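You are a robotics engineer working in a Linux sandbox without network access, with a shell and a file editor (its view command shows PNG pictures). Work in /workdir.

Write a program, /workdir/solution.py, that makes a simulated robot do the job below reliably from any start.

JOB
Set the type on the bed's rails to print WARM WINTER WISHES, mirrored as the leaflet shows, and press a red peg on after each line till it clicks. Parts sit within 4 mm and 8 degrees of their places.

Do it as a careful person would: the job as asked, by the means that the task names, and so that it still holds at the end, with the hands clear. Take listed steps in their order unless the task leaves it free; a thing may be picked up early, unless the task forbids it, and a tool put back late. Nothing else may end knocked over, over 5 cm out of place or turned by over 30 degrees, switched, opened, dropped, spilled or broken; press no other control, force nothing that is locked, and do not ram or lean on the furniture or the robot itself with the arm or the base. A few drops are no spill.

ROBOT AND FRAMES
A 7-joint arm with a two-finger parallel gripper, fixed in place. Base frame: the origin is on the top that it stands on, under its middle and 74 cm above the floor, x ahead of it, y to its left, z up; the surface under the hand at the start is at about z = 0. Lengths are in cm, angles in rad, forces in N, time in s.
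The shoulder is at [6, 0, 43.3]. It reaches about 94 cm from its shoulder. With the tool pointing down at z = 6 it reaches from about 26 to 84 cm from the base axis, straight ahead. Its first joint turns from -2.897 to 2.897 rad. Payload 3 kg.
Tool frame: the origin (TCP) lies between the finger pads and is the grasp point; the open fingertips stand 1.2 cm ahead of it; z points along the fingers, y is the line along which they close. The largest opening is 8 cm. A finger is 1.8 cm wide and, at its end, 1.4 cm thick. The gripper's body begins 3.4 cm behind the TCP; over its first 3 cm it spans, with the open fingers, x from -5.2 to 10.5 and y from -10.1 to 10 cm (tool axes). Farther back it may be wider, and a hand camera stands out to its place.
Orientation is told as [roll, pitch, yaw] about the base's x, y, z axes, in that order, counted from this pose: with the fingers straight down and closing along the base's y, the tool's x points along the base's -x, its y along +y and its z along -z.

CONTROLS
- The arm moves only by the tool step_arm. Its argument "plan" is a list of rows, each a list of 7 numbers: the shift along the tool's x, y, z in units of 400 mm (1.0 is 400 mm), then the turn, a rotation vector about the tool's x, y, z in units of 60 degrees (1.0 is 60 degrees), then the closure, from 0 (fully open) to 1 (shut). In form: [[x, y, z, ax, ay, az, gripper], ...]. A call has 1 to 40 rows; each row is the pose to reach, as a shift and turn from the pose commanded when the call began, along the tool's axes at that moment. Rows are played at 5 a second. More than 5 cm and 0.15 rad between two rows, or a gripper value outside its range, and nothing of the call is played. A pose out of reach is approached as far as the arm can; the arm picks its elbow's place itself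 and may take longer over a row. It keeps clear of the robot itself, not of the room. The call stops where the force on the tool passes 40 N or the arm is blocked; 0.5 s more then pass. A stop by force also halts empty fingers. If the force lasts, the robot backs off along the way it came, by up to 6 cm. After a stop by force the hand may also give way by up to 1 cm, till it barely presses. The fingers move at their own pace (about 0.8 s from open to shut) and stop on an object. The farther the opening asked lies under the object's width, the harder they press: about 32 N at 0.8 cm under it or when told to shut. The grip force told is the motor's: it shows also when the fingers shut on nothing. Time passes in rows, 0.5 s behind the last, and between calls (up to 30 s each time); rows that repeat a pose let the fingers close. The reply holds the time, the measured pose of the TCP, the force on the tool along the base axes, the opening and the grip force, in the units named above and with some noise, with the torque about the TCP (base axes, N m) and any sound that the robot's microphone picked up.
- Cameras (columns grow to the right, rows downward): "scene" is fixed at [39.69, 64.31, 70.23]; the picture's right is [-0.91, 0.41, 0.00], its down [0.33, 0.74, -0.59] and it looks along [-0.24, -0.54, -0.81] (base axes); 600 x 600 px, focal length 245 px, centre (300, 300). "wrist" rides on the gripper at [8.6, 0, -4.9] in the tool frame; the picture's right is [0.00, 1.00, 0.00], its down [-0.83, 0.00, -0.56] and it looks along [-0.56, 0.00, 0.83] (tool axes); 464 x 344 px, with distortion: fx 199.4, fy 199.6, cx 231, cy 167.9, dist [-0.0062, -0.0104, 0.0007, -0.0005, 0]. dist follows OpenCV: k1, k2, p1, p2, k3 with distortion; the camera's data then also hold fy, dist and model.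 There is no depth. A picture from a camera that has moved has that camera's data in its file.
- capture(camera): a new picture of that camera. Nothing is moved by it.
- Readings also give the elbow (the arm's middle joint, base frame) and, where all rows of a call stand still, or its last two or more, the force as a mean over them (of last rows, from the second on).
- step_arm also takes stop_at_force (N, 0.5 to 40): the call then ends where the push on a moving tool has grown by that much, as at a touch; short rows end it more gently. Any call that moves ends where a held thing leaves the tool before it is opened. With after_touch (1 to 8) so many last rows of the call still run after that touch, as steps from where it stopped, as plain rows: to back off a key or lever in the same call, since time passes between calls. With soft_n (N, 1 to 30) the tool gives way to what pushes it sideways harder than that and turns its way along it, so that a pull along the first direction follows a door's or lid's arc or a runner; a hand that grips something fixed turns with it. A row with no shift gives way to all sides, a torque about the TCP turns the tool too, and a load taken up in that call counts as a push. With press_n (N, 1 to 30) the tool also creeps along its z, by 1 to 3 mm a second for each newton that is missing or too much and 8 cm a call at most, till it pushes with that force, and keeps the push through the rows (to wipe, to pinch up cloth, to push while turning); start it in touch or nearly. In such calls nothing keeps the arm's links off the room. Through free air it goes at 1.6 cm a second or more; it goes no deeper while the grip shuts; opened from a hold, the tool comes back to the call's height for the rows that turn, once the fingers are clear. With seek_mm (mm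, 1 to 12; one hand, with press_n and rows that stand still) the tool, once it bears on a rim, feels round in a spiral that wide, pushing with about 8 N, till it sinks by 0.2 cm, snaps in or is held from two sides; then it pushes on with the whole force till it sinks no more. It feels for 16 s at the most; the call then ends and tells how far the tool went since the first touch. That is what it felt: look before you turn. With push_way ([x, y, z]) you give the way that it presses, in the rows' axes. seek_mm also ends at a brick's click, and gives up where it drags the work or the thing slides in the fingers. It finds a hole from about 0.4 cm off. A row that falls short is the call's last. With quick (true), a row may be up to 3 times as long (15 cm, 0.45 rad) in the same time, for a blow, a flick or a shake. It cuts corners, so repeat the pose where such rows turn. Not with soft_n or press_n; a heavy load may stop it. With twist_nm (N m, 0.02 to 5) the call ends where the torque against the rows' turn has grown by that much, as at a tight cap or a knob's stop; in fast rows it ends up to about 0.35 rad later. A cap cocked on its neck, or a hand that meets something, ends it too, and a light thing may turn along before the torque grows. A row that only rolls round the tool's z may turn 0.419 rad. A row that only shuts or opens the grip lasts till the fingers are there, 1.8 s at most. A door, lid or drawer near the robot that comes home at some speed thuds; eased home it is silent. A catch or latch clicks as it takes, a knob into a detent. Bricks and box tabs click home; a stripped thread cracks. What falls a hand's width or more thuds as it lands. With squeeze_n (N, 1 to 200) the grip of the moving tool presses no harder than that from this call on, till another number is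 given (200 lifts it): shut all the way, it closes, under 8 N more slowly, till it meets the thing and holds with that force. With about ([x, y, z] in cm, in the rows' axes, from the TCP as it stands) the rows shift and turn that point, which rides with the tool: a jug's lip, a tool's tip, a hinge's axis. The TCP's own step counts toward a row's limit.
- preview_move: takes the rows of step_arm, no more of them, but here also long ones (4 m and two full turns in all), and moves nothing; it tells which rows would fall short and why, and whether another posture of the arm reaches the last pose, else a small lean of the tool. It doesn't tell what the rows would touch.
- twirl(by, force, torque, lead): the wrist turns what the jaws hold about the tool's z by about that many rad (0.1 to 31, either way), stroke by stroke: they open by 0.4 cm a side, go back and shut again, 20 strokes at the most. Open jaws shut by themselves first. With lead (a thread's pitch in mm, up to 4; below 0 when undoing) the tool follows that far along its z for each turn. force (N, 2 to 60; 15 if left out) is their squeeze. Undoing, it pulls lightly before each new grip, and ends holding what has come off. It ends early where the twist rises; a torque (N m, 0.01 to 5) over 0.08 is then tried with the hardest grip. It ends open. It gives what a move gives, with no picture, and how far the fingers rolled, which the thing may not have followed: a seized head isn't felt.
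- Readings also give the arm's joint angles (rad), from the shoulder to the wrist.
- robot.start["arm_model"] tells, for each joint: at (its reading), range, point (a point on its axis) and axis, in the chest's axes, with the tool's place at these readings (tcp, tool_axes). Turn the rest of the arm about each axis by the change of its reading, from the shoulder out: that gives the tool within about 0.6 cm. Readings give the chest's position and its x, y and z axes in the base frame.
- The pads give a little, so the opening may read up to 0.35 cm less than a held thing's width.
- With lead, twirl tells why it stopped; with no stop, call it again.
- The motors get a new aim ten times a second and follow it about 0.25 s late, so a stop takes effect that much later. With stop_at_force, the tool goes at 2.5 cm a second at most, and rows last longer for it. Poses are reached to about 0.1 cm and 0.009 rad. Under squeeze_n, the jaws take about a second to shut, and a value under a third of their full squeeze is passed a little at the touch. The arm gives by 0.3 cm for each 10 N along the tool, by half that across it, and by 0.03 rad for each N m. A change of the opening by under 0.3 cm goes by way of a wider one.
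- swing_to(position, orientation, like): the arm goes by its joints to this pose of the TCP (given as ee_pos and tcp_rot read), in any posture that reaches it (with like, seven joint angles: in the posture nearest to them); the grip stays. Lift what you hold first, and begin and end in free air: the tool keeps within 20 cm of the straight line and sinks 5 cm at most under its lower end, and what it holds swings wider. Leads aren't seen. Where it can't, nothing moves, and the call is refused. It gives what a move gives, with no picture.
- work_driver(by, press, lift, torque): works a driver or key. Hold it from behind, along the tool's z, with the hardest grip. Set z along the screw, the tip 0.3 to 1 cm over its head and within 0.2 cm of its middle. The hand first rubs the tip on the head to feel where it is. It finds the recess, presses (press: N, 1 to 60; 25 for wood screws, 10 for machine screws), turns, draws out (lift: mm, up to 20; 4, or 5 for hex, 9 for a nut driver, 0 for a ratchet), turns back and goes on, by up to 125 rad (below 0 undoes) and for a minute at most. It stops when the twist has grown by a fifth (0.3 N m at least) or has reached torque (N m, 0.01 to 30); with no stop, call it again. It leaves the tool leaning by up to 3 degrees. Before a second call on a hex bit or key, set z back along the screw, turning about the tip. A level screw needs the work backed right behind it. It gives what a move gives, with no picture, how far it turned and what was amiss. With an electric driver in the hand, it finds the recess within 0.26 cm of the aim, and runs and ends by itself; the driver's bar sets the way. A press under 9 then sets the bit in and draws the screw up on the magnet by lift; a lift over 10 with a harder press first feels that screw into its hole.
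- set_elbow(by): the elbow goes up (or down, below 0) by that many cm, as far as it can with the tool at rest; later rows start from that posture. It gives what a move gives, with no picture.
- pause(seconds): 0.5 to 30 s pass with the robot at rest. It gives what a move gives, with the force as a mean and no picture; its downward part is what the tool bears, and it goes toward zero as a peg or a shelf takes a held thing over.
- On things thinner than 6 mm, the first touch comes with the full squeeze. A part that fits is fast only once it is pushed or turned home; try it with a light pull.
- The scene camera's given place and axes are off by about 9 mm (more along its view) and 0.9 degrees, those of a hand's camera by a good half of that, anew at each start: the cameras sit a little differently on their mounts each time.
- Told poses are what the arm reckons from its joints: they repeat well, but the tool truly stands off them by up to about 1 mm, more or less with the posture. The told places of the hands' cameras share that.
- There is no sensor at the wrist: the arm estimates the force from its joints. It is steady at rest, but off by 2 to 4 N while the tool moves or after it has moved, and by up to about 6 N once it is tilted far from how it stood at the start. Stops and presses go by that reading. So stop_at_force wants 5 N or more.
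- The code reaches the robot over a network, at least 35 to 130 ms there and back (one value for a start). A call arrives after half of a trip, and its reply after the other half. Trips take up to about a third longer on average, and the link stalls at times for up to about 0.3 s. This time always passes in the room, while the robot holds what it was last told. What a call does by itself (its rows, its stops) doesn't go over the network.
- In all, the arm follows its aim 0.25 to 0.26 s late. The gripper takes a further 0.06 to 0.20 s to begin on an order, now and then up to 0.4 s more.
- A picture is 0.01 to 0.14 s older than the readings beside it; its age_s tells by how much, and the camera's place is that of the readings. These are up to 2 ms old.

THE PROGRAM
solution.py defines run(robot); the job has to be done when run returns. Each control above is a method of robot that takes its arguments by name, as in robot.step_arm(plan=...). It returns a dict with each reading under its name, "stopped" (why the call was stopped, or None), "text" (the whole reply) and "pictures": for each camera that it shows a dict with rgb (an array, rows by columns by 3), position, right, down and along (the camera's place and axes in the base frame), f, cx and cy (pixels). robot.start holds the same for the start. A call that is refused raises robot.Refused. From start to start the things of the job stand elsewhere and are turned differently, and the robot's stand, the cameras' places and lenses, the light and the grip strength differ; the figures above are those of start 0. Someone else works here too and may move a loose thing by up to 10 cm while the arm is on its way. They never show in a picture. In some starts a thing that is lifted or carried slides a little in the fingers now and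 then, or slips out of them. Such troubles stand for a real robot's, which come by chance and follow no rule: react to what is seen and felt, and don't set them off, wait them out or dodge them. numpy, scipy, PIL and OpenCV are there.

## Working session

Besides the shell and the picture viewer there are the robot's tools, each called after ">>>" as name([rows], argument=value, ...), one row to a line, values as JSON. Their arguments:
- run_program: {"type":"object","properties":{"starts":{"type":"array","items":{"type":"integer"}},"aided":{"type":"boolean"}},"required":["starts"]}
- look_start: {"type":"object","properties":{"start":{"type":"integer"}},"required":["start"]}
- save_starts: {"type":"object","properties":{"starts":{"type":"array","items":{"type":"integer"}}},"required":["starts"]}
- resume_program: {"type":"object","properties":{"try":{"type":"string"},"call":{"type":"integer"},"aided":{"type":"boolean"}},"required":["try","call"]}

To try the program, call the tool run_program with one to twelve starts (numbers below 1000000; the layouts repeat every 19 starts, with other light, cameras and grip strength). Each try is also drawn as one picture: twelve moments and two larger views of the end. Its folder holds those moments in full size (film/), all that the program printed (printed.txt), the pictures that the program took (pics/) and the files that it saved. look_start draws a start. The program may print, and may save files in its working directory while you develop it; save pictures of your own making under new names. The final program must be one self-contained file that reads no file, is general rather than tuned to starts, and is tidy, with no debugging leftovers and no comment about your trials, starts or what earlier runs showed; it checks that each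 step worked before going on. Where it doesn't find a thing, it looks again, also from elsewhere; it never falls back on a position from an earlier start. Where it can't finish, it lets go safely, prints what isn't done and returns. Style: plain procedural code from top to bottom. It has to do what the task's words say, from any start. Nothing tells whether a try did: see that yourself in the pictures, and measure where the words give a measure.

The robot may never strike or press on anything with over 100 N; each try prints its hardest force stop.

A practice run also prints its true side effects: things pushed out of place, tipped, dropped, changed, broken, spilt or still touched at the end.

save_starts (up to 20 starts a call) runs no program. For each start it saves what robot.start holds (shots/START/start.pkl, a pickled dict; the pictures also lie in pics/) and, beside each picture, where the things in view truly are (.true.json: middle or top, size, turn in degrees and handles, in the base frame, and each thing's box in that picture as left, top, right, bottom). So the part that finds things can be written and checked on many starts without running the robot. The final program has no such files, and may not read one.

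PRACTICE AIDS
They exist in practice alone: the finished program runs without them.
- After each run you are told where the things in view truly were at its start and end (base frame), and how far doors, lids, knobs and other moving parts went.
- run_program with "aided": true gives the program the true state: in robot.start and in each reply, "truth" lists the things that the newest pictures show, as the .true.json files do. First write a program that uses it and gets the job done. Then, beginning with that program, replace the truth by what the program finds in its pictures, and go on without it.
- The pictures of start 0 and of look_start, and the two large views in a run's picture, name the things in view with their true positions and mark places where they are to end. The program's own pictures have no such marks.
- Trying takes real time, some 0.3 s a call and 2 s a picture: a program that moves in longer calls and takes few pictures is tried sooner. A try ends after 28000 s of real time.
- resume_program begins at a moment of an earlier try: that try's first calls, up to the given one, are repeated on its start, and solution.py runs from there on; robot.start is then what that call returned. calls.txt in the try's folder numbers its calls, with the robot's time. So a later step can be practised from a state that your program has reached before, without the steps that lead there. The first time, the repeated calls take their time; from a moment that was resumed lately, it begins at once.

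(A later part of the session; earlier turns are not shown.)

```bash
cd /workdir && cat src/00_head.py src/10_geom.py src/20_arm.py src/30_move.py
```

```text
"""Sets WARM WINTER WISHES in wooden type on the bed's rails and pegs each line.

Lengths are in cm and angles in rad. A pose is a 4 x 4 matrix in the base frame.
The bed's frame lies on the table under the bed's middle, with x along the rails
toward the brass stops and y toward the leaflet. A block's frame lies in its middle,
with x along its groove, y toward the head of its letter and z out of its face.
"""
from functools import lru_cache
from itertools import product
from types import SimpleNamespace

import cv2
import numpy as np
from scipy.ndimage import gaussian_filter
from scipy.optimize import least_squares
from scipy.spatial.transform import Rotation

MAT_SIZE, MAT_RIM, MAT_TOP, MAT_MIDDLE = (66.62, 26.6), 0.4, 0.9, (0.0, 4.48)
BED_SIZE, BED_EDGE, BED_TOP = (23.1, 15.22), 1.9, 2.05
RAILS, RAIL_LENGTHS, RAIL_TOP = (4.8, 0.0, -4.8), (12.66, 12.82, 12.73), 2.55
STUDS, STUD_TOP = (-6.94, -7.12, -7.02), 3.2
STOP_SIZE, STOP_TOP, STOP_FACE = (0.8, 3.0), 3.3, 7.0
LEAFLET_SIZE, LEAFLET_LEAN, LEAFLET_FOOT = (42.0, 29.7), 0.52, (0.0, 23.5)
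PLATE = ((-25.0, -12.6, 0.0), (15.0, 21.7, 10.0))
POST = ((-25.0, 8.0, 10.0), (-10.0, 22.0, 120.0))

LINES = ("WARM*", "WINTER", "WISHES")
WIDTHS = {"W": 3.02, "A": 2.22, "R": 2.12, "M": 2.32, "*": 2.73, "I": 1.31, "N": 2.04, "T": 2.35, "E": 1.93,
          "S": 2.18, "H": 2.01}
SYMMETRIC = "IN*"
LOOKALIKE_TURNS = {"*": (np.pi / 3, -np.pi / 3), "S": (np.pi,), "H": (np.pi,)}
BLOCK_LENGTH, BLOCK_HEIGHT, RELIEF = 3.0, 2.3, 0.2
TYPE_TOP = BED_TOP + BLOCK_HEIGHT
GROOVE_WIDTH, GROOVE_DEPTH = 0.48, 0.68
PEG, PEG_RADIUS, PEG_HEIGHT, PEG_CHAMFER = "o", 1.08, 2.2, 0.12
ALL_KINDS = "".join(line + PEG for line in LINES)
NAMES = {"*": "snowflake", PEG: "red peg"}

# Outlines of the mirrored letters in mm, clockwise, with their holes counterclockwise.
GLYPHS = {
    "W": [[(-13.5, 11.5), (-9.2, 11.5), (-5.8, -4.5), (-2.3, 11.5), (2.3, 11.5), (5.8, -4.5), (9.2, 11.5),
           (13.5, 11.5), (8.4, -11.5), (3.5, -11.5), (0, 4.5), (-3.5, -11.5), (-8.4, -11.5)]],
    "A": [[(-9.6, -11.5), (-2.3, 11.5), (2.3, 11.5), (9.6, -11.5), (5.3, -11.5), (3.6, -6), (-3.6, -6), (-5.3, -11.5)],
          [(-2.4, -2), (2.4, -2), (0, 5.8)]],
    "R": [[(9, 11.5), (9, -11.5), (4.8, -11.5), (4.8, -2.8), (0.2, -2.8), (-4.5, -11.5), (-9, -11.5), (-4, -2),
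           (-7.2, 0.5), (-8.2, 4.5), (-7, 9), (-2.5, 11.5)],
          [(4.8, 7.6), (-2, 7.6), (-4, 4.4), (-2, 1.2), (4.8, 1.2)]],
    "M": [[(-10.1, 11.5), (-4.5, 11.5), (0, -3.5), (4.5, 11.5), (10.1, 11.5), (10.1, -11.5), (6.2, -11.5), (6.2, 4),
           (1.4, -11.5), (-1.4, -11.5), (-6.2, 4), (-6.2, -11.5), (-10.1, -11.5)]],
    "*": [[(radius * np.cos(np.radians(arm + by)), -radius * np.sin(np.radians(arm + by))) for arm in range(0, 360, 60)
           for by, radius in ((0, 12.3), (7, 11.3), (18, 8.4), (30, 9.4), (42, 8.4), (53, 11.3))]],
    "I": [[(-2.1, 11.5), (2.1, 11.5), (2.1, -11.5), (-2.1, -11.5)]],
    "N": [[(-8.6, 11.5), (-4.5, 11.5), (-4.5, -5), (3.7, 11.5), (8.6, 11.5), (8.6, -11.5), (4.5, -11.5), (4.5, 5),
           (-3.7, -11.5), (-8.6, -11.5)]],
    "T": [[(-8.4, 11.5), (8.4, 11.5), (8.4, 7.6), (2.1, 7.6), (2.1, -11.5), (-2.1, -11.5), (-2.1, 7.6), (-8.4, 7.6)]],
    "E": [[(-7.5, 11.5), (8, 11.5), (8, -11.5), (-8, -11.5), (-8, -7.7), (3.8, -7.7), (3.8, -2), (-6.5, -2),
           (-6.5, 2), (3.8, 2), (3.8, 7.6), (-7.5, 7.6)]],
    "S": [[(-7.8, 5.6), (-6, 9.6), (-2, 11.7), (2, 11.7), (6, 9.6), (7.7, 5), (6, 0.7), (2, -1.5), (-2.5, -2.8),
           (-4.2, -5), (-2.5, -7.5), (0.5, -8), (3.5, -7), (4.8, -4.6), (8.6, -5.4), (6.5, -9.7), (2, -11.9),
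           (-2, -11.9), (-6.5, -9.7), (-8.5, -5), (-6.5, -0.5), (-2, 1.7), (2, 2.9), (3.3, 5), (2, 7.2), (0, 7.8),
           (-2.7, 7), (-3.8, 4.9)]],
    "H": [[(-8.6, 11.5), (-4.3, 11.5), (-4.3, 2.5), (4.3, 2.5), (4.3, 11.5), (8.6, 11.5), (8.6, -11.5), (4.3, -11.5),
           (4.3, -1.6), (-4.3, -1.6), (-4.3, -11.5), (-8.6, -11.5)]],
}

SHORT_ENOUGH = 0.24
UNREAD = "?"
CREASE, CROWN, ROUND, DARK, GLYPH = range(5)
WARM, INK, RED = (1, 0, -1), (1, -2, 1), (1, -1, 0)
CAMERA_AT, SIGHT_TILT = (8.6, 0.0, -4.9), 0.42
DOWN = np.diag([-1.0, 1.0, -1.0])
UP = np.array([0.0, 0.0, 1.0])

# Views that cover the bed and the table: the point in the bed's frame, the distance, the slant and the heading.
BED_VIEWS = ((0, 8, 28, 0.3, 1.57), (0, 0, 18, 0.42, 2.9), (0, 0, 17, 0.0, 1.57), (0, 0, 18, 0.42, 0.2))
TABLE_VIEWS = ((-14, 19, 20, 0.3, 0.4), (-12, -14, 22, 0.2, 1.57), (-33, -11, 22, 0.2, 1.57), (-37, 5, 22, 0.2, 1.57),
               (-33, 18, 21, 0.1, 1.57), (-11, 19, 21, 0.0, 1.57), (11, 19, 21, 0.0, 1.57), (32, 18, 21, 0.1, 1.57),
               (34, 4, 22, 0.2, 1.57), (29, -8, 22, 0.2, 1.57), (9, -14, 22, 0.2, 1.57), (14, 19, 20, 0.3, 2.7))

# What is known at the moment: the robot's last reply, the bed, the camera's mount, the parts and the one in the hand.
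now = SimpleNamespace()


# ---------------------------------------------------------------- geometry

def pose(place=(0, 0, 0), axes=np.eye(3)):
    result = np.eye(4)
    result[:3, :3], result[:3, 3] = axes, place
    return result


def turn(x=0.0, y=0.0, z=0.0):
    return Rotation.from_rotvec([x, y, z]).as_matrix()


def flat_pose(x, y, yaw, z=0.0):
    return pose((x, y, z), turn(z=yaw))


def nudge(step):
    """The small motion given as a shift and a rotation vector."""
    return pose(step[:3], turn(*step[3:6]))


def shifted(frame, by):
    return pose(frame[:3, 3] + by, frame[:3, :3])


def carry(frame, points):
    return np.asarray(points, float) @ frame[:3, :3].T + frame[:3, 3]


def local(frame, points):
    return (np.asarray(points, float) - frame[:3, 3]) @ frame[:3, :3]


def yaw_of(frame):
    return np.arctan2(frame[1, 0], frame[0, 0])


def rotation_vector(axes):
    return Rotation.from_matrix(axes).as_rotvec()


def apart(a, b):
    """The distance and the angle between two poses."""
    return (np.linalg.norm(a[:3, 3] - b[:3, 3]),
            np.linalg.norm(rotation_vector(a[:3, :3].T @ b[:3, :3])))


def alike(a, b, distance, angle):
    """Whether two poses lie within a distance and an angle of each other."""
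    return np.all(np.less(apart(a, b), (distance, angle)))


def unit(vectors):
    vectors = np.asarray(vectors, float)
    return vectors / np.maximum(np.linalg.norm(vectors, axis=-1, keepdims=True), 1e-9)


def grid(*ranges):
    return np.stack(np.meshgrid(*ranges, indexing="ij"), -1).reshape(-1, len(ranges))


def box(low, high, frame=np.eye(4)):
    """A box between two corners, as the pose of its middle and its half sizes."""
    low, high = np.array(low, float), np.array(high, float)
    return frame @ pose((low + high) / 2), (high - low) / 2


def box_distance(solid, points):
    beyond = np.abs(local(solid[0], points)) - solid[1]
    return np.linalg.norm(np.maximum(beyond, 0), axis=-1) + np.minimum(beyond.max(-1), 0)


def distance_to(solids, points):
    return np.min([box_distance(solid, points) for solid in solids], 0)


def box_skin(low, high, spacing):
    """Points spread over the faces of a box."""
    points = grid(*[np.linspace(a, b, int(np.ceil((b - a) / spacing)) + 1) for a, b in zip(low, high)])
    return points[(np.isclose(points, low) | np.isclose(points, high)).any(1)]


# ---------------------------------------------------------------- the arm's model

def read_arm_model(start):
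    model = start["arm_model"]
    chest = pose(start["chest position"], np.array(start["chest axes"]).T)
    now.joint_zero = np.array(model["at"])
    now.joint_range = np.array(model["range"])
    now.joint_points = carry(chest, model["point"])
    now.joint_axes = unit(np.array(model["axis"]) @ chest[:3, :3].T)
    now.tool_zero = told_pose(start)


def told_pose(reply):
    return pose(reply["ee_pos"], Rotation.from_euler("xyz", reply["tcp_rot"]).as_matrix() @ DOWN)


def arm_shape(joints):
    """Tool poses, joint points and joint axes for rows of joint angles."""
    link = np.tile(np.eye(4), (len(joints), 1, 1))
    points, axes = [], []
    for k, (point, axis) in enumerate(zip(now.joint_points, now.joint_axes)):
        points.append(link[:, :3, :3] @ point + link[:, :3, 3])
        axes.append(link[:, :3, :3] @ axis)
        step = np.tile(np.eye(4), (len(joints), 1, 1))
        step[:, :3, :3] = Rotation.from_rotvec(np.outer(joints[:, k] - now.joint_zero[k], axis)).as_matrix()
        step[:, :3, 3] = point - step[:, :3, :3] @ point
        link = link @ step
    return link @ now.tool_zero, np.stack(points, 1), np.stack(axes, 1)


def solve_joints(tools, seeds=None):
    """Joint angles for many tool poses, and for each whether it is reached."""
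    tools = np.asarray(tools)
    low, high = now.joint_range[:, 0] + 0.04, now.joint_range[:, 1] - 0.04
    if seeds is None:
        wrist = tools[:, :3, 3] - 20 * tools[:, :3, 2] - now.joint_points[0]
        heading = np.arctan2(wrist[:, 1], wrist[:, 0])
        roll = heading - np.arctan2(-tools[:, 0, 1], tools[:, 1, 1])
        middle = (low[6] + high[6]) / 2
        seeds = np.tile([0, 0.4, 0, 2.2, 0, 0.5, 0], (len(tools), 1))
        seeds[:, 0], seeds[:, 6] = heading, (roll - middle + np.pi) % (2 * np.pi) - np.pi + middle
    joints = np.clip(np.broadcast_to(seeds, (len(tools), 7)), low, high)
    for step in range(30):
        reached, points, axes = arm_shape(joints)
        miss = np.hstack([(tools[:, :3, 3] - reached[:, :3, 3]) / 30,
                          rotation_vector(tools[:, :3, :3] @ reached[:, :3, :3].transpose(0, 2, 1))])
        slopes = np.concatenate([np.cross(axes, reached[:, None, :3, 3] - points) / 30, axes], 2)
        room = np.minimum(joints - low, high - joints)
        drift = 0.3 * np.clip(0.3 - room, 0, 1) * np.sign((low + high) / 2 - joints)
        drift[:, 2] -= 0.1 * joints[:, 2]
        drift *= step < 22
        wanted = miss - np.einsum("nk,nkj->nj", drift, slopes)
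        weighted = slopes * np.clip(room / 0.1, 0.05, 1)[:, :, None]
        pull = np.linalg.solve(slopes.transpose(0, 2, 1) @ weighted + 1e-3 * np.eye(6), wanted[:, :, None])
        change = drift + (weighted @ pull)[:, :, 0]
        change *= 0.4 / np.maximum(np.abs(change).max(1, keepdims=True), 0.4)
        joints = np.clip(joints + change, low, high)
    return joints, np.abs(miss).max(1) < 0.003


def posture_strain(joints):
    """Grows as joints near their limits, the arm nears its full stretch or the elbow swings out."""
    room = np.minimum(joints - now.joint_range[:, 0], now.joint_range[:, 1] - joints)
    return ((np.clip(1 - room / 0.3, 0, 1) ** 2).sum(1) + np.clip((0.95 - joints[:, 3]) / 0.4, 0, 2) ** 2
            + 2 * np.clip(np.abs(joints[:, 2]) - 0.35, 0, 1))


# ---------------------------------------------------------------- keeping clear

HAND_POINTS = np.vstack([
    box_skin((-2.2, -10.1, -5.4), (2.2, 10.1, -3.5), 1.7),
    box_skin((-3.2, -10.4, -10.5), (3.2, 10.4, -5.4), 3.5),
    box_skin((-5.2, -4.5, -10.5), (-3.2, 4.5, -5.0), 2.3),
    box_skin((7.2, -1.8, -7.6), (11.2, 1.8, -3.4), 1.8),
    box_skin((-6.5, -6.5, -15.5), (6.5, 6.5, -11.5), 6.5)])
FINGER_SECTIONS = ((1.2, 1.4), (0.6, 1.45), (0.0, 1.5), (-0.7, 1.65), (-1.5, 2.2), (-2.4, 2.6), (-3.4, 2.7))
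FINGER_OUTLINE = [*product((-0.9, 0, 0.9), (0, 0.5)), *product((-0.9, 0.9), (0.25, 0.75)),
                  *product(np.linspace(-0.9, 0.9, 7), [1])]


def finger_points(opening, sections=FINGER_SECTIONS):
    return np.array([(x, side * (opening / 2 + part * thick), z) for z, thick in sections
                     for x, part in FINGER_OUTLINE for side in (-1, 1)])


def walls():
    """The back wall with what stands along it, and the side wall."""
    return [box((-200, 43, 0), (200, 200, 200), now.bed), box((-200, 31, 0), (-30, 43, 12), now.bed),
            box((48, 27, 0), (200, 43, 20), now.bed), box((69, -200, 0), (200, 200, 200), now.bed)]


def screens():
    """The leaflet, grown by as much as its place is in doubt, and the plate that the robot stands on."""
    (width, height), (aside, ahead) = LEAFLET_SIZE, now.leaflet_doubt
    return [box((-width / 2 - aside, 0, -30), (width / 2 + aside, height, ahead), now.leaflet), box(*PLATE)]


def big_solids():
    """The walls and the screens, the table, the robot's own column and the post behind it."""
    return walls() + screens() + [box((-200, -200, -50), (200, 200, 0)), box((-10, -8, 10), (13.5, 8, 45)), box(*POST)]


def fixtures():
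    """The mat, the bed and the stops."""
    middle, half = np.array(MAT_MIDDLE), np.array(MAT_SIZE) / 2 + MAT_RIM
    mat = box((*(middle - half), -5), (*(middle + half), MAT_TOP), now.bed)
    bed = box((-BED_SIZE[0] / 2, -BED_SIZE[1] / 2, -5), (BED_SIZE[0] / 2, BED_SIZE[1] / 2, BED_TOP), now.bed)
    return [mat, bed] + [box((STOP_FACE, rail - 1.5, 0), (STOP_FACE + STOP_SIZE[0], rail + 1.5, STOP_TOP), now.bed)
                         for rail in RAILS]


def solid_of(part):
    return part.pose, part.size / 2


def small_solids(but=None):
    """The fixtures with the rails and the studs, and all known parts but one."""
    rails = [box((STOP_FACE - length, rail - 0.2, 0), (STOP_FACE, rail + 0.2, RAIL_TOP), now.bed)
             for length, rail in zip(RAIL_LENGTHS, RAILS)]
    studs = [box((stud - 0.3, rail - 0.3, 0), (stud + 0.3, rail + 0.3, STUD_TOP), now.bed)
             for stud, rail in zip(STUDS, RAILS)]
    parts = [solid_of(part) for part in now.parts if part is not but and part is not now.held]
    return fixtures() + rails + studs + parts


def clearance(tools, points, solids):
    """For each tool pose, the least distance from the given tool points to the solids."""
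    tools = np.asarray(tools)
    spots = points @ tools[:, :3, :3].transpose(0, 2, 1) + tools[:, None, :3, 3]
    span = np.linalg.norm(points, axis=1).max()
    least = np.full(len(tools), 3.0)
    for solid in solids:
        near = box_distance(solid, tools[:, :3, 3]) < span + 3
        if near.any():
            least[near] = np.minimum(least[near], box_distance(solid, spots[near]).min(1))
    return least


def arm_clearance(joints):
    """For each posture, the least distance from the wrist, the forearm and the elbow to the big solids."""
    tools, points, axes = arm_shape(joints)
    elbow, wrist, side = points[:, 3], points[:, 5], axes[:, 5]
    balls = np.stack([tools[:, :3, 3] - 17 * tools[:, :3, 2], tools[:, :3, 3] - 25 * tools[:, :3, 2],
                      wrist, wrist + 8 * side, 0.7 * wrist + 0.3 * elbow + 7 * side,
                      0.4 * wrist + 0.6 * elbow], 1)
    return np.min([box_distance(solid, balls).min(1) - 5.5 for solid in big_solids()]
                  + [box_distance(solid, elbow) - 11.5 for solid in walls()], 0)


def free_room(tools, joints, opening):
    """How far the whole robot stays from everything, beyond its safety margin."""
    points = np.vstack([HAND_POINTS, finger_points(opening)])
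    if now.held:
        points = np.vstack([points, carry(now.grip, box_skin(-now.held.size / 2, now.held.size / 2, 1.0))])
    return np.minimum(clearance(tools, points, big_solids() + small_solids()), arm_clearance(joints)) - 1.2


# ---------------------------------------------------------------- moving

def note(reply):
    now.reply = reply
    now.tool = told_pose(reply)
    now.joints = np.array(reply["joint angles"])
    if now.held:
        now.held.pose = now.tool @ now.grip
    return reply


def play(poses, opening=None, **options):
    """Runs the tool through nearby poses in one call; an opening is kept from then on."""
    if opening is not None:
        now.opening = opening
    rows = []
    for target in poses:
        step = np.linalg.inv(now.tool) @ target
        rows.append([*(step[:3, 3] / 40), *(rotation_vector(step[:3, :3]) / (np.pi / 3)), 1 - now.opening / 8])
    try:
        reply = note(now.robot.step_arm(plan=np.array(rows).tolist(), **options))
    except now.robot.Refused:
        DBG('REFUSED')
        return False
    distance, angle = apart(now.tool, poses[-1])
    return not reply["stopped"] and distance < 1.2 and angle < 0.05


def line(start, end, stride=4.5):
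    """Poses on the straight way from one pose to another."""
    distance, angle = apart(start, end)
    count = int(max(1, np.ceil(distance / stride), np.ceil(angle / 0.14)))
    vector = rotation_vector(start[:3, :3].T @ end[:3, :3])
    return [pose(start[:3, 3] + part * (end[:3, 3] - start[:3, 3]), start[:3, :3] @ turn(*(part * vector)))
            for part in np.arange(1, count + 1) / count]


def elbow_room():
    """How far the elbow stays from the walls."""
    return min(box_distance(wall, now.reply["elbow"]) for wall in walls()) - 7.5


def mind_elbow():
    """Raises an elbow that has swung out toward a wall."""
    if elbow_room() < 7:
        try:
            note(now.robot.set_elbow(by=12))
        except now.robot.Refused:
            pass
        DBG('elbow', elbow_room(), now.joints)


def follow(poses, opening=None):
    """Runs the tool along a fine path in few calls; if it meets something, it goes back and shuns that goal."""
    rows = [now.tool]
    for target, ahead in zip(poses, poses[1:] + [None]):
        distance, angle = apart(rows[-1], target if ahead is None else ahead)
        if ahead is None or distance > 4.5 or angle > 0.14:
            rows += line(rows[-1], target)
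    first, least_room = 1, min(2.5, elbow_room() - 0.3)
    while first < len(rows):
        last = first + 1
        while last < min(len(rows), first + min(40, elbow_room() / 3)) and apart(now.tool, rows[last])[1] < 3.0:
            last += 1
        arrived = play(rows[first:last], opening)
        mind_elbow()
        if elbow_room() < least_room or any(word in str(now.reply["stopped"]) for word in ("blocked", "force")):
            print("The arm's way is blocked; going back.")
            now.shunned.append((rows[-1], (7, 0.5)))
            reached = np.argmin([np.dot(apart(now.tool, row), (1, 30)) for row in rows[:last]])
            play(line(now.tool, rows[max(0, reached - 2)], 2.0))
            return False
        if not arrived:
            return False
        first = last
    return True


def shunning(tools):
    """An extra cost for tool poses near one that the arm failed to get to, or to grip from."""
    return np.array([3.0 * sum(alike(tool, goal, *near) for goal, near in now.shunned) for tool in tools])


def joint_path(tools, postures):
    """Poses and postures that lead through the given ones, evenly in the joints."""
    poses, steps = [], []
    errors = np.linalg.inv(arm_shape(np.array(postures))[0]) @ np.array(tools)
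    errors = np.hstack([errors[:, :3, 3], rotation_vector(errors[:, :3, :3])])
    for k in range(len(tools) - 1):
        count = int(max(np.abs(postures[k + 1] - postures[k]).max() / 0.035, apart(tools[k], tools[k + 1])[0])) + 1
        parts = np.arange(1, count + 1)[:, None] / count
        joints = postures[k] + parts * (postures[k + 1] - postures[k])
        poses += [tool @ nudge(errors[k] + part * (errors[k + 1] - errors[k]))
                  for tool, part in zip(arm_shape(joints)[0], parts)]
        steps.append(joints)
    return poses, np.vstack(steps)


def raised(tool, posture, height):
    """A pose above the given one, drawn toward the arm's easy range as far as it must be."""
    outward = unit((tool[:3, 3] - now.joint_points[0]) * [1, 1, 0])
    tools = [shifted(tool, UP * height + outward * out) for out in (0, -3, 3, -7, 7, -12, 12, -20)]
    joints, reached = solve_joints(tools, posture)
    best = np.argmax(np.minimum(free_room(tools, joints, now.opening), 0.5) + 10 * reached)
    return tools[best], joints[best]


def stopovers(target, posture):
    """Ever wider ways to a pose, as the poses and postures between: none, over both ends, or first a step aside."""
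    yield []
    for height in (1.5, 3.5, 7, 12, 20):
        yield [raised(now.tool, now.joints, height), raised(target, posture, height)]
    steps = [shifted(now.tool, turn(z=heading) @ (18, 0, 4)) for heading in np.arange(8) * np.pi / 4]
    for step, joints, reached in zip(steps, *solve_joints(steps, now.joints)):
        if reached:
            yield [(step, joints), raised(target, posture, 12)]


def travel(target, posture, opening=None):
    """Goes through free air to a pose, on the first way that is clear."""
    widest = max(now.opening, opening or 0, now.reply["gripper_width"])
    best = None
    for between in stopovers(target, posture):
        poses, joints = joint_path(*zip((now.tool, now.joints), *between, (target, posture)))
        checked = np.array([now.tool] + poses[::2] + [target])
        room = free_room(checked, np.vstack([now.joints, joints[::2], posture]), widest)
        places = checked[:, :3, 3]
        allowed = [room[end] + 0.25 * np.linalg.norm(places - places[end], axis=1) for end in (0, -1)]
        spare = (room - np.minimum(np.min(allowed, 0), 0)).min()
        if best is None or spare > best[0] + 0.1:
            best = spare, poses
        if best[0] > -0.3:
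            break
    DBG('travel', len(between), round(best[0], 2), len(best[1]))
    return best[0] > -1.0 and follow(best[1], opening)


def swing(joints):
    """Goes by the joints to a nearby posture, if the walls and the robot's own body allow it."""
    tools, points, _ = arm_shape(joints[None])
    place, angles = tools[0, :3, 3], Rotation.from_matrix(tools[0, :3, :3] @ DOWN).as_euler("xyz")
    if distance_to(walls(), np.vstack([points[0], place])).min() < 11:
        return False
    try:
        note(now.robot.swing_to(position=place.tolist(), orientation=angles.tolist(), like=joints.tolist()))
    except now.robot.Refused:
        return False
    DBG('swing', now.joints, elbow_room())
    return not now.reply["stopped"]


def forearm_at_post():
    points = arm_shape(now.joints[None])[1][0]
    return box_distance(box(*POST), np.linspace(points[3], points[5], 12)).min() < 3


def unwind():
    """Brings an arm that is caught at the post into the open, by way of an upright posture."""
    toward = now.bed[:3, 3] - now.joint_points[0]
    heading, roll = np.arctan2(toward[1], toward[0]), now.joints[6]
    for goal in ((heading, -0.3, 0, 1.1, 0, 0.6, roll), (heading, 0, 0, 2.1, 0, 0.6, roll)):
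        for _ in range(16):
            whole = np.clip(goal - now.joints, -0.4, 0.4)
            steps = [whole * np.isin(range(7), some) for some in (range(7), [3], [0, 2], [1], [4, 5])]
            if not any(np.abs(step).max() > 0.25 and swing(now.joints + step) for step in steps):
                break


def creep(target, force, stride=0.5):
    """Moves straight to a pose and stops at a touch; tells whether it got there."""
    return play(line(now.tool, target, max(stride, apart(now.tool, target)[0] / 39)), stop_at_force=force)


def rise(height):
    """Lifts the tool straight along its pads, gently at first."""
    way = rising_way(now.tool)
    clear = shifted(now.tool, min(height, 1.8) * way)
    return play(line(now.tool, clear, 0.6) + line(clear, shifted(now.tool, height * way), 2.0))


def rising_way(tool):
    """The most upward way that runs along the pads."""
    return unit(UP - tool[:3, 1] * tool[2, 1])
```

```bash
cd /workdir && cat src/40_cam.py src/50_edges.py src/55_bed.py src/70_grasp.py; grep -n "now.bed" src/60_parts.py; cat dbg.py; cat ed.py
```

```text
# ---------------------------------------------------------------- pictures

def make_view(picture, on_hand):
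    axes = Rotation.from_matrix(np.array([picture["right"], picture["down"], picture["along"]], float).T)
    rgb = np.asarray(picture["rgb"])
    return SimpleNamespace(
        told=pose(picture["position"], axes.as_matrix()), on_hand=on_hand, tool=now.tool,
        opening=now.reply["gripper_width"], rgb=rgb, maps={},
        focal=np.array([picture["f"], picture.get("fy", picture["f"])], float),
        centre=np.array([picture["cx"], picture["cy"]], float) - 0.5,
        dist=np.array(picture.get("dist", np.zeros(5)), float))


def snap(camera="wrist"):
    return SAVED(make_view(now.robot.capture(camera=camera)["pictures"][camera], camera == "wrist"))


def camera_of(view):
    return view.told @ now.mount if view.on_hand else view.told


def project(view, points, camera=None):
    seen = local(camera_of(view) if camera is None else camera, points)
    depth = np.maximum(seen[..., 2], 0.01)
    x, y = seen[..., 0] / depth, seen[..., 1] / depth
    square = np.minimum(x * x + y * y, 3.0)
    k1, k2, p1, p2 = view.dist[:4]
    scale = 1 + square * (k1 + square * k2)
    return np.stack([x * scale + 2 * p1 * x * y + p2 * (square + 2 * x * x),
                     y * scale + 2 * p2 * x * y + p1 * (square + 2 * y * y)], -1) * view.focal + view.centre


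def sample(image, pixels):
    """The image's values at an array of pixel places; zero outside of it."""
    flat = pixels.reshape(-1, 2).astype(np.float32)
    padded = np.resize(flat, (len(flat) // 1024 + 1, 1024, 2))
    values = cv2.remap(image, padded, None, cv2.INTER_LINEAR)
    return values.reshape(-1, *image.shape[2:])[:len(flat)].reshape(pixels.shape[:-1] + image.shape[2:])


def greenness(view):
    red, green, blue = cv2.split(cv2.GaussianBlur(view.rgb.astype(np.float32), (0, 0), 1.0) + 6)
    return np.clip(np.minimum(np.log(green / red) / 0.25, np.log(green / blue) / 0.1 + 1), 0, 1)


def find_mat(views):
    """The bed's rough pose, from the mat's green shape as the views show it from above, or None."""
    xs, ys = np.arange(-40.0, 120.0), np.arange(-80.0, 110.0)
    spots = grid(xs, ys, [MAT_TOP])
    green = np.max([sample(greenness(view), project(view, spots)) for view in views], 0)
    green = green.reshape(len(xs), len(ys)).astype(np.float32)
    patch = grid(np.arange(-42.0, 43), np.arange(-42.0, 43), [0])
    best, bed = 0, None
    for yaw in np.radians(np.arange(0, 360, 2)):
        at = (patch @ turn(z=yaw))[:, :2]
        on_mat = np.clip((np.array(MAT_SIZE) / 2 - np.abs(at - MAT_MIDDLE)).min(1) + 0.5, 0, 1)
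        on_bed = np.clip((np.array(BED_SIZE) / 2 - np.abs(at)).min(1) + 0.5, 0, 1)
        shape = on_mat - on_bed
        match = cv2.matchTemplate(green, (2 * shape - 1).reshape(85, 85).astype(np.float32), cv2.TM_CCORR)
        i, j = np.unravel_index(match.argmax(), match.shape)
        if match[i, j] / shape.sum() > best:
            best, bed = match[i, j] / shape.sum(), flat_pose(xs[i + 42], ys[j + 42], yaw)
    DBG('mat', best)
    return bed


def view_poses(target, distances, headings, slants):
    """Tool poses whose camera sees a point clear of the fingers, and the choices that gave each."""
    choices = grid(distances, headings, slants)
    tools = []
    for distance, heading, slant in choices:
        axes = turn(z=heading) @ turn(y=SIGHT_TILT - slant) @ DOWN
        sight = axes @ [-np.sin(SIGHT_TILT), 0, np.cos(SIGHT_TILT)]
        tools.append(pose(target - distance * sight - axes @ CAMERA_AT, axes))
    return np.array(tools), choices


def go_to_best(tools, costs, opening=None):
    """Goes to the free pose with the least cost and effort; tells its number, or None."""
    joints, reached = solve_joints(tools)
    costs = costs + shunning(tools) + posture_strain(joints) + 0.3 * np.abs(joints - now.joints).max(1)
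    order = [k for k in np.argsort(costs) if reached[k]]
    order = [k for k, room in zip(order, free_room(tools[order], joints[order], 8.0)) if room > 1.0] if order else []
    for k in order[:4]:
        if travel(tools[k], joints[k], opening):
            return k
    return None


def look_at(target, distance, slant, heading=None):
    """A wrist picture of a point, taken as nearly as can be from the distance and the side asked for."""
    headings = (heading or 0.0) + np.radians(np.arange(-180, 180, 20))
    distances, slants = distance + np.array([0, 4, 9, 15]), slant + np.arange(-0.5, 0.6, 0.25)
    tools, choices = view_poses(target, distances, headings, slants)
    costs = 0.12 * (choices[:, 0] - distance) + 1.5 * np.abs(choices[:, 2] - slant)
    if heading is not None:
        costs += np.abs(choices[:, 1] - heading)
    return [] if go_to_best(tools, costs, 8.0) is None else [snap()]


# ---------------------------------------------------------------- fitting models to edges

def tones(view):
    """The picture on a scale where its grain is about even."""
    if "tones" not in view.maps:
        view.maps["tones"] = np.sqrt(cv2.GaussianBlur(view.rgb.astype(np.float32), (0, 0), 0.5) + 4)
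    return view.maps["tones"]


def open_view(view, margin=5):
    """1 where the picture shows the room and not the robot's hand."""
    if ("open", margin) not in view.maps:
        mask = np.ones(view.rgb.shape[:2], np.uint8)
        if view.on_hand:
            points = finger_points(view.opening)
            for side in (-1, 1):
                for near, far in zip(FINGER_SECTIONS, FINGER_SECTIONS[1:]):
                    piece = points[(points[:, 1] * side >= 0) & np.isin(points[:, 2], (near[0], far[0]))]
                    corners = cv2.convexHull(project(view, carry(view.tool, piece)).astype(np.int32))
                    cv2.fillConvexPoly(mask, corners, 0)
            body = carry(view.tool, [(2.2, 0, -3.7)])
            mask[int(project(view, body)[0, 1]):] = 0
        mask = cv2.erode(mask, np.ones((2 * margin + 1,) * 2, np.uint8)).astype(np.float32)
        mask[[0, -1]] = mask[:, [0, -1]] = 0
        view.maps["open", margin] = mask
    return view.maps["open", margin]


def edge_points(segments, spacing, inset=0.0):
    """Points along straight edges, the edges' directions there and each point's edge number."""
    points, directions, numbers = [], [], []
    for number, (start, end) in enumerate(np.asarray(segments, float)):
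        length = np.linalg.norm(end - start)
        count = max(1, round((length - 2 * inset) / spacing))
        along = inset + (np.arange(count) + 0.5) * (length - 2 * inset) / count
        points.append(start + along[:, None] * unit(end - start))
        directions.append(np.tile(unit(end - start), (count, 1)))
        numbers += [number] * count
    return np.vstack(points), np.vstack(directions), np.array(numbers)


def outline(middle, size, height):
    """The four edges of a level rectangle, counterclockwise."""
    corners = np.array([(-1, -1), (1, -1), (1, 1), (-1, 1)]) * np.array(size) / 2 + middle
    corners = np.c_[corners, np.full(4, height)]
    return np.stack([corners, np.roll(corners, -1, 0)], 1)


def hidden(eye, points, solids):
    """Which points have one of the solids between them and the eye."""
    result = np.zeros(len(points), bool)
    for frame, half in solids:
        start, way = local(frame, eye), (points - eye) @ frame[:3, :3] + 1e-9
        a, b = (-half - start) / way, (half - start) / way
        enter, leave = np.minimum(a, b).max(1), np.maximum(a, b).min(1)
        result |= (enter < leave) & (enter < 0.995) & (leave > 0)
    return result


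def seek_edges(view, image, points, directions, reach, signed=False, margin=5):
    """Searches across each projected edge point for the strongest step of the image.

    Gives the places found, the normals there and the steps' strengths, zero where
    nothing is seen. A signed search wants the image to fall to the edge's right.
    """
    pixels = project(view, points)
    along = unit(project(view, points + 0.05 * directions) - pixels)
    normals = along[:, ::-1] * [-1, 1]
    offsets = np.arange(-reach - 1, reach + 1.01, 0.5)
    spots = pixels[:, None] + offsets[:, None] * normals[:, None]
    profile = sum(sample(image, spots + shift * along[:, None]) for shift in (-1, 0, 1)) / 3
    steps = profile[:, :-2] - profile[:, 2:]
    steps = np.maximum(steps, 0) if signed else np.linalg.norm(steps, axis=-1)
    peaks = (steps[:, 1:-1] >= steps[:, :-2]) & (steps[:, 1:-1] > steps[:, 2:])
    peaks &= sample(open_view(view, margin), spots[:, 2:-2]) > 0.99
    worth = peaks * steps[:, 1:-1] * np.exp(-0.7 * (offsets[2:-2] / reach) ** 2)
    best, rows = worth.argmax(1), np.arange(len(points))
    before, peak, after = (steps[rows, best + k] for k in range(3))
    offset = offsets[best + 2] + 0.25 * (after - before) / np.maximum(2 * peak - before - after, 1e-6)
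    strength = np.where((worth[rows, best] > 0) & (sample(open_view(view, margin), pixels) > 0.99), peak, 0)
    return pixels + np.clip(offset, -reach, reach)[:, None] * normals, normals, strength


def edge_misses(view, points, found, camera=None):
    places, normals, weights = found
    return ((project(view, points, camera) - places) * normals).sum(1) * weights


# ---------------------------------------------------------------- the bed, the leaflet and the camera's mount

def tint(view, mix):
    return tones(view) @ np.float32(mix) / tones(view).mean(2)


def bed_edges(view, bed, reach, with_mat):
    """Points on the edges of the bed, its stops and the mat, and where the view shows them."""
    segments = [outline(MAT_MIDDLE, MAT_SIZE, MAT_TOP), outline((0, 0), BED_SIZE, BED_EDGE)[:, ::-1]]
    segments += [outline((STOP_FACE + STOP_SIZE[0] / 2, rail), STOP_SIZE, STOP_TOP) for rail in RAILS]
    points, directions, numbers = edge_points(np.vstack(segments), 0.7, 0.25)
    spots, directions = carry(bed, points), directions @ bed[:3, :3].T
    camera = camera_of(view)
    eye = camera[:3, 3]
    behind = ((eye - spots) * np.cross(UP, directions)).sum(1)
    usable = (local(camera, spots)[:, 2] > 3) & (np.linalg.norm(spots - eye, axis=1) < 45)
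    usable &= ~hidden(eye, spots, [(part.pose, part.size / 2 + 0.3) for part in now.parts])
    green = usable & (((numbers < 4) & with_mat) | ((numbers // 4 == 1) & (behind < 0.5)))
    brass = usable & (numbers >= 8) & (behind > -0.5) & (reach < 6)
    kept, found = [np.zeros((0, 3))], [(np.zeros((0, 2)), np.zeros((0, 2)), np.zeros(0))]
    for chosen, mix, least in ((green, (-0.75, 1, -0.25), 0.025), (brass, (0.5, 0.5, -1), 0.04)):
        if chosen.any():
            places, normals, strength = seek_edges(view, tint(view, mix), spots[chosen], directions[chosen],
                                                   reach, signed=True, margin=15 if reach > 10 else 5)
            seen = strength > least
            kept.append(points[chosen][seen])
            found.append((places[seen], normals[seen], np.ones(seen.sum())))
    return np.vstack(kept), [np.concatenate(column) for column in zip(*found)]


def calibrate(views):
    """Fits the wrist camera's place on its mount and the bed's pose; tells whether they fit."""
    values = np.r_[np.zeros(6), now.bed[:2, 3], yaw_of(now.bed)]
    spread = np.array([1, 1, 1, 0.02, 0.02, 0.02, 10, 10, 1])
    prior = values.copy()
    for reach in (24, 14, 8, 4, 2, 2):
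        seen = [bed_edges(view, now.bed, reach, True) for view in views]

        def misses(values):
            mount, bed = nudge(values[:6]), flat_pose(*values[6:])
            return np.concatenate([edge_misses(view, carry(bed, points), found, view.told @ mount)
                                   for view, (points, found) in zip(views, seen)] + [(values - prior) / spread])

        fit = least_squares(misses, values, loss="soft_l1", f_scale=max(0.4, reach / 8), x_scale=spread, max_nfev=12)
        values = fit.x
        now.mount, now.bed = nudge(values[:6]), flat_pose(*values[6:])
    DBG('calib', values[:3], np.degrees(values[3:6]), values[6:8], np.degrees(values[8]), len(fit.fun), np.median(np.abs(fit.fun)))
    return len(fit.fun) > 120 * len(views) / 2 and np.median(np.abs(fit.fun)) < 0.75


def leaflet_pose(x, y, yaw):
    return now.bed @ flat_pose(x, y, yaw) @ pose(axes=turn(x=np.pi / 2 - LEAFLET_LEAN))


def find_leaflet(views):
    """The leaflet's pose, fitted to its foot and lower sides, where its paper meets the table's wood."""
    half = LEAFLET_SIZE[0] / 2
    corners = np.array([(half, 5, 0), (half, 0, 0), (-half, 0, 0), (-half, 5, 0)])
    points, directions, _ = edge_points(np.stack([corners[:-1], corners[1:]], 1), 0.6, 0.4)
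    choices = grid(np.arange(-14, 14.1, 1), LEAFLET_FOOT[1] + np.arange(-5, 5.1, 1), (-0.08, -0.04, 0, 0.04, 0.08))
    beside = points + np.array([1, -1])[:, None, None] * np.cross(UP, directions)
    spots = np.array([carry(leaflet_pose(*values), beside) for values in choices])
    contrast = 0
    for view in views:
        pixels = project(view, spots)
        wood, paper = np.moveaxis(sample(tint(view, WARM), pixels), 1, 0)
        usable = (sees(view, spots, 45) & (sample(greenness(view), pixels) < 0.3)).all(1)
        contrast = contrast + (usable * np.clip(wood - paper, -0.1, 0.1)).sum(1)
    prior = values = choices[contrast.argmax()]
    for reach in (12, 6, 3):
        seen = []
        for view in views:
            spots = carry(leaflet_pose(*values), points)
            places, normals, strength = seek_edges(view, tint(view, (1, 0, -1)), spots,
                                                   directions @ leaflet_pose(*values)[:3, :3].T, reach, signed=True)
            good = (strength > 0.02) & (np.linalg.norm(spots - camera_of(view)[:3, 3], axis=1) < 45)
            paper = sample(greenness(view), places + 3 * normals) < 0.3
            seen.append((view, points[good & paper], (places[good & paper], normals[good & paper], 1.0)))
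        values = least_squares(lambda values: np.concatenate(
            [edge_misses(view, carry(leaflet_pose(*values), kept), found) for view, kept, found in seen]
            + [(values - prior) / (3, 3, 0.1)]), values, loss="cauchy", f_scale=reach / 4).x
    DBG('leaflet', values[:2], np.degrees(values[2]), sum(len(s[1]) for s in seen))
    return leaflet_pose(*values)


# ---------------------------------------------------------------- choosing grasps and places

def pinch_frames(part):
    """Tool axes that lie square to a part and point most nearly down, each with the part's width between the pads."""
    frames = []
    for spin in np.radians(np.arange(0, 90, 15)) if part.kind == PEG else [0]:
        ways = (part.pose[:3, :3] @ turn(z=spin)).T
        for k, side in product(range(3), (-1, 1)):
            ahead = min((sign * ways[j] for j in range(3) if j != k for sign in (-1, 1)), key=lambda way: way[2])
            if abs(ways[k, 2]) < 0.62:
                frames.append((np.c_[np.cross(side * ways[k], ahead), side * ways[k], ahead], part.size[k]))
    return frames


def grasp_of(part, square, width, lean=0.0, skew=(0.0, 0.0), offset=(0, 0, 0)):
    """A grasp that leans about the closing line and lies askew to the part by the given angles."""
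    twist = square @ turn(x=skew[0], z=skew[1]) @ square.T
    axes, middle = twist @ square @ turn(y=lean), part.pose[:3, 3]
    corners = (corners_of(part) - middle) @ axes
    back = np.clip(-corners[:, 2].min() - 0.25 - 0.6 * abs(np.sin(2 * lean)), 0.3, 1.2)
    tool = pose(middle + offset - back * axes[:, 2], axes)
    span = 2 * np.abs(corners[:, 1]).max()
    tips = carry(tool, finger_points(span + 0.6, FINGER_SECTIONS[:1]))
    way = rising_way(tool)
    tool = shifted(tool, way * max(0, (ground(tips) + 0.25 - tips[:, 2]).max()) / way[2])
    held = pose(middle, twist @ part.pose[:3, :3])
    pads = local(held, carry(tool, grid(np.linspace(-0.8, 0.8, 5), [0], np.linspace(-0.5, 1.1, 5))))
    cover = np.mean((np.abs(pads) < part.size / 2).all(1))
    return SimpleNamespace(tool=tool, grip=np.linalg.inv(tool) @ held, width=width, span=span, cover=cover,
                           cost=0.6 * abs(lean) + 5 * np.hypot(*skew) + 3 * max(0, 0.5 - cover))


def hand_costs(tools, openings, but, lift=5.0):
    """The cost and the posture for working at each tool pose, coming from above; infinite where that can't be done."""
    tools, openings = np.array(tools), np.broadcast_to(np.round(openings, 1), len(tools))
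    costs, postures = np.full(len(tools), np.inf), np.zeros((len(tools), 7))
    solids = big_solids() + small_solids(but)
    rises = np.array([rising_way(tool) for tool in tools])
    body, fingers = clearance(tools, HAND_POINTS, solids), np.zeros(len(tools))
    for opening in np.unique(openings):
        chosen = (openings == opening) & (body > 0.3)
        if chosen.any():
            sweep = tools[chosen].copy()
            fingers[chosen] = 3
            for _ in range(4):
                fingers[chosen] = np.minimum(fingers[chosen], clearance(sweep, finger_points(opening), solids))
                sweep[:, :3, 3] += 0.7 * rises[chosen]
    free = np.flatnonzero(fingers > 0.1)
    if len(free):
        above = tools[free].copy()
        above[:, :3, 3] += lift * rises[free]
        high, reached_high = solve_joints(above)
        low, reached_low = solve_joints(tools[free], high)
        room = np.min([body[free], arm_clearance(low), arm_clearance(high), clearance(above, HAND_POINTS, solids)], 0)
        cost = (posture_strain(low) + posture_strain(high)) / 2 + shunning(above)
        cost += np.clip(1.3 - room, 0, 1) + 4 * np.clip(0.22 - fingers[free], 0, 1)
        costs[free], postures[free] = np.where(reached_high & reached_low & (room > 0.3), cost, np.inf), high
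    return costs, postures


def best_grasp(part, grasps):
    """The cheapest of the grasps that the hand can make, with its opening and posture, or None."""
    grasps = [grasp for grasp in grasps if grasp.cover > 0.25 and grasp.tool[2, 2] < -0.45 and np.isfinite(grasp.cost)]
    neighbours = [solid_of(other) for other in now.parts if other is not part and apart(other.pose, part.pose)[0] < 4]
    grasps = [grasp for grasp in grasps if clearance([grasp.tool], finger_points(grasp.span), neighbours)[0] > 0.05]
    best = None
    for slack, extra in ((1.4, 0.0), (0.7, 0.4), (0.42, 1.2)):
        if not grasps or best and best.total < extra + 0.5:
            break
        costs, postures = hand_costs([grasp.tool for grasp in grasps], [grasp.span + slack for grasp in grasps], part)
        costs += extra + np.array([grasp.cost for grasp in grasps]) + 0.25 * np.abs(postures - now.joints).max(1)
        k = costs.argmin()
        if np.isfinite(costs[k]) and (best is None or costs[k] < best.total):
            best = SimpleNamespace(**vars(grasps[k]), total=costs[k], opening=grasps[k].span + slack,
                                   posture=postures[k])
    return best


def direct_grasp(part, goal):
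    """A grasp from straight over the part's face with which it can also be set at its goal."""
    grasps = []
    for square, width in pinch_frames(part):
        if square[:, 2] @ part.pose[:3, 2] > -0.9 or part.kind != PEG and abs(square[:, 1] @ part.pose[:3, 1]) < 0.9:
            continue
        for flip, lean in product((0, np.pi) if part.kind in SYMMETRIC + PEG else (0,), (0, -0.12, 0.12)):
            spin = np.arctan2(*(square[:, 1] @ part.pose[:3, :2])[::-1]) - np.pi / 2 if part.kind == PEG else 0
            turned = new_part(part.kind, part.pose @ flat_pose(0, 0, flip + spin))
            aside = 0 if part.kind == PEG else max(0, 1.15 + abs(lean) - part.size[0] / 2)
            grasp = grasp_of(turned, square, width, lean, offset=-aside * turned.pose[:3, 0])
            grasp.cost += 4 * abs(lean)
            grasps.append(grasp)
    if grasps:
        tools = [goal @ pose(UP * 0.1) @ np.linalg.inv(grasp.grip) for grasp in grasps]
        costs, _ = hand_costs(tools, grasps[0].width, part, 3.0)
        for grasp, cost in zip(grasps, costs):
            grasp.cost += cost
    return best_grasp(part, grasps)


def landings(part, grip):
    """Ways to set a held part down over the origin, the cheapest first; it may be left to tip or sink the last bit.

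    Each tells the tool's pose, the pose that the part comes to rest in and the quarter turns still due.
    """
    results = []
    corners = corners_of(copy_at(part, pose(axes=grip[:3, :3])))
    ways = [sign * grip[:3, k] for k in range(3) for sign in (-1, 1)]
    if part.kind == PEG:
        side = unit(np.cross(grip[:3, 2], (0, 1, 0)) if abs(grip[1, 2]) < 0.7 else -UP)
        ways = [grip[:3, 2], -grip[:3, 2], side, -side]
    for way in ways:
        if way[2] < 0.3 and abs(way[1]) < 0.7:
            across = unit((0, 1, 0) - way * way[1])
            level = np.array([np.cross(across, way), across, way])
            base, _, height = (corners @ level.T).max(0)
            lean, due = np.arctan2(way[0], -way[2]), 1 - round(way @ grip[:3, 2])
            for tilt in np.arange(0, min(0.57, np.arctan2(base, height) - 0.18, abs(lean) + 0.01), 0.08):
                axes = turn(y=-np.sign(lean) * tilt) @ level
                tool = pose(-axes @ grip[:3, 3] - UP * (corners @ axes[2]).min(), axes)
                hand_gap, finger_gap = (carry(tool, points)[:, 2].min() for points in (HAND_POINTS, finger_points(4.0)))
                sink = max(0, 0.5 - hand_gap, 0.16 - finger_gap)
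                if sink < 0.7 and axes[2, 2] < -0.55:
                    results.append(SimpleNamespace(
                        tool=shifted(tool, sink * UP), rest=pose(height * UP, level @ grip[:3, :3]), due=due,
                        cost=0.5 * abs(lean) + 2.5 * tilt + 5 * sink + 5 * due))
    return sorted(results, key=lambda landing: landing.cost)


def shifting_grasp(part):
    """A grasp, however awkward, that lets the part be set down elsewhere and as nearly face up as can be."""
    skews = [skew for skew in product((0, -0.2, 0.2, -0.4, 0.4), repeat=2) if np.hypot(*skew) < 0.5]
    wide_skews = list(product((0, -0.1, 0.1, -0.2, 0.2), (-0.5, 0.5, -0.62, 0.62)))
    best = None
    for chosen, step, good_enough in ((skews[:1], 0.15, 3.5), (skews[1:], 0.15, np.inf), (wide_skews, 0.075, np.inf)):
        grasps = []
        for (square, width), lean in product(pinch_frames(part), np.arange(-1.2, 1.21, step)):
            if (square @ turn(y=lean))[2, 2] < -0.3:
                for landing, skew in product(landings(part, grasp_of(part, square, width, lean).grip)[:1], chosen):
                    grasp = grasp_of(part, square, width, lean, skew)
                    grasp.cost, grasp.due = grasp.cost + landing.cost, landing.due
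                    grasps.append(grasp)
        best = min(filter(None, (best, best_grasp(part, grasps))), key=lambda grasp: grasp.total, default=None)
        if best and best.total < good_enough + 5 * (part.pose[2, 2] < -0.7):
            break
    return best


def free_places(part):
    """Level places in the open and in easy reach, the handiest first."""
    spots = carry(now.bed, grid(np.arange(-30, 31, 2.0), np.arange(-20, 13, 2.0), [0]))
    around = ground(spots[:, None] + grid((-3, 0, 3), (-3, 0, 3), [0]))
    spots[:, 2] = around[:, 0]
    room = distance_to([solid_of(other) for other in now.parts if other is not part] + fixtures()[1:2], spots + UP)
    reach = np.linalg.norm(spots[:, :2] - now.joint_points[0, :2], axis=1)
    costs = 0.02 * np.linalg.norm(spots - part.pose[:3, 3], axis=1)
    costs += 0.1 * np.clip(np.abs(reach - 48) - 8, 0, 50) + np.clip(6 - room, 0, 9)
    order = [k for k in np.argsort(costs) if np.ptp(around[k]) == 0 and room[k] > 3]
    kept = []
    for k in order:
        if len(kept) < 6 and all(np.linalg.norm(spots[k] - spots[j]) > 5 for j in kept):
            kept.append(k)
    return spots[kept], costs[kept]


def best_landing(part, grip, opening):
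    """The tool pose and posture for setting a held part down where it can be turned further if need be, or None."""
    choices = [(landing, flat_pose(*spot[:2], yaw, spot[2]), place_cost) for spot, place_cost in zip(*free_places(part))
               for landing in landings(part, grip)[:14] for yaw in np.radians(np.arange(0, 360, 30))]
    if not choices:
        return None
    tools = [place @ landing.tool for landing, place, _ in choices]
    costs, postures = hand_costs(tools, opening, part)
    costs += [landing.cost + place_cost for landing, _, place_cost in choices]
    costs += 0.25 * np.abs(postures - now.joints).max(1)
    order = [k for k in np.argsort(costs) if np.isfinite(costs[k])]
    tested = []
    for k in order:
        landing, place, _ = choices[k]
        as_good = landing.due == choices[order[0]][0].due
        if as_good and len(tested) < 6 and all(apart(place, other)[1] > 0.6 for other in tested):
            tested.append(place)
            further = landing.due and shifting_grasp(copy_at(part, place @ landing.rest))
            if not landing.due or further and further.due < landing.due:
                return tools[k], postures[k]
    return (tools[order[0]], postures[order[0]]) if order else None
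27:    at = local(now.bed, points)[..., :2]
39:    spots = carry(now.bed, grid(np.arange(-44, 44.0, 2), (-17, -14, -11, 20), [0]))
501:    xs, ys = (np.arange(-far, far, 0.4) + at for at, far in zip(local(now.bed, middle), reach))
502:    spots = carry(now.bed, grid(xs, ys, [0]))
504:    stops = [new_part(UNREAD, now.bed @ pose((STOP_FACE + 0.4, rail, BED_TOP + 0.3)), 0.8) for rail in RAILS]
532:    spots = carry(now.bed, grid(xs, ys, zs))
533:    backdrop = carry(now.bed, grid((-14, 14), (-BED_SIZE[1] / 2, 10), [BED_TOP]))


import pickle as _pk, time as _tm
_T0 = _tm.time(); _N = [0]; _V = []; _CALLS = [0]
def DBG(*a):
    with open("log.txt", "a") as f: print('[%d %d c%d v%d]' % (_tm.time() - _T0, getattr(now, 'reply', {}).get('clock', 0), _CALLS[0], _N[0] - 1), *[np.round(x, 2).tolist() if isinstance(x, (np.ndarray, float)) else x for x in a], file=f)
def _state():
    return {k: v for k, v in vars(now).items() if k not in ('robot', 'views')} | {'parts': [SimpleNamespace(**vars(p) | {'views': []}) if p.views else p for p in now.parts]} | {'reply': {k: v for k, v in now.reply.items() if k != 'pictures'}}
def SAVE(view):
    view.number = _N[0]; _N[0] += 1
    with open('views.pkl', 'ab') as f:
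        _pk.dump({k: v for k, v in vars(view).items() if k in ('told', 'on_hand', 'tool', 'opening', 'rgb', 'focal', 'centre', 'dist', 'number')} | {'state': _state(), 'call': _CALLS[0], 'truth': getattr(now.robot, 'truth', None)}, f)
def SAVED(view):
    SAVE(view); return view
def CHECK(name):
    DBG('CHECK', name)
    _pk.dump(_state(), open('state_%d.pkl' % _CALLS[0], 'wb'))
def RESTORE(robot, path):
    now.shunned = []; now.least_worth = 0.52; vars(now).update(_pk.load(open('/workdir/runs/' + path, 'rb'))); [vars(p).setdefault('views', []) for p in now.parts]; now.robot = COUNTED(robot); _CALLS[0] = int(path.split('_')[-1][:-4])
class COUNTED:
    def __init__(self, robot): self.robot, self.start, self.Refused = robot, robot.start, robot.Refused
    def __getattr__(self, name):
        if name == 'truth': return None
        def call(**k):
            r = getattr(self.robot, name)(**k); _CALLS[0] += 1
            if 'truth' in r: self.truth = r['truth']
            if r.get('stopped') or 'heard' in r: DBG('STOP', name, str(r.get('stopped'))[:70], '| HEARD', r.get('heard'))
            return r
        return call

def rays(view, pixels):
    plain = cv2.undistortPoints(((np.reshape(pixels, (-1, 1, 2)) - view.centre) / view.focal), np.eye(3), view.dist)
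    return unit(np.c_[plain[:, 0], np.ones(len(plain))] @ camera_of(view)[:3, :3].T)


def edit(path, *pairs):
    s=open(path).read()
    for a,b in pairs:
        assert s.count(a)==1,(path,a,s.count(a))
        s=s.replace(a,b)
    open(path,'w').write(s)
def between(path,a,b):
    s=open(path).read(); i=s.index(a); return s[i:s.index(b,i)] if b else s[i:]
```

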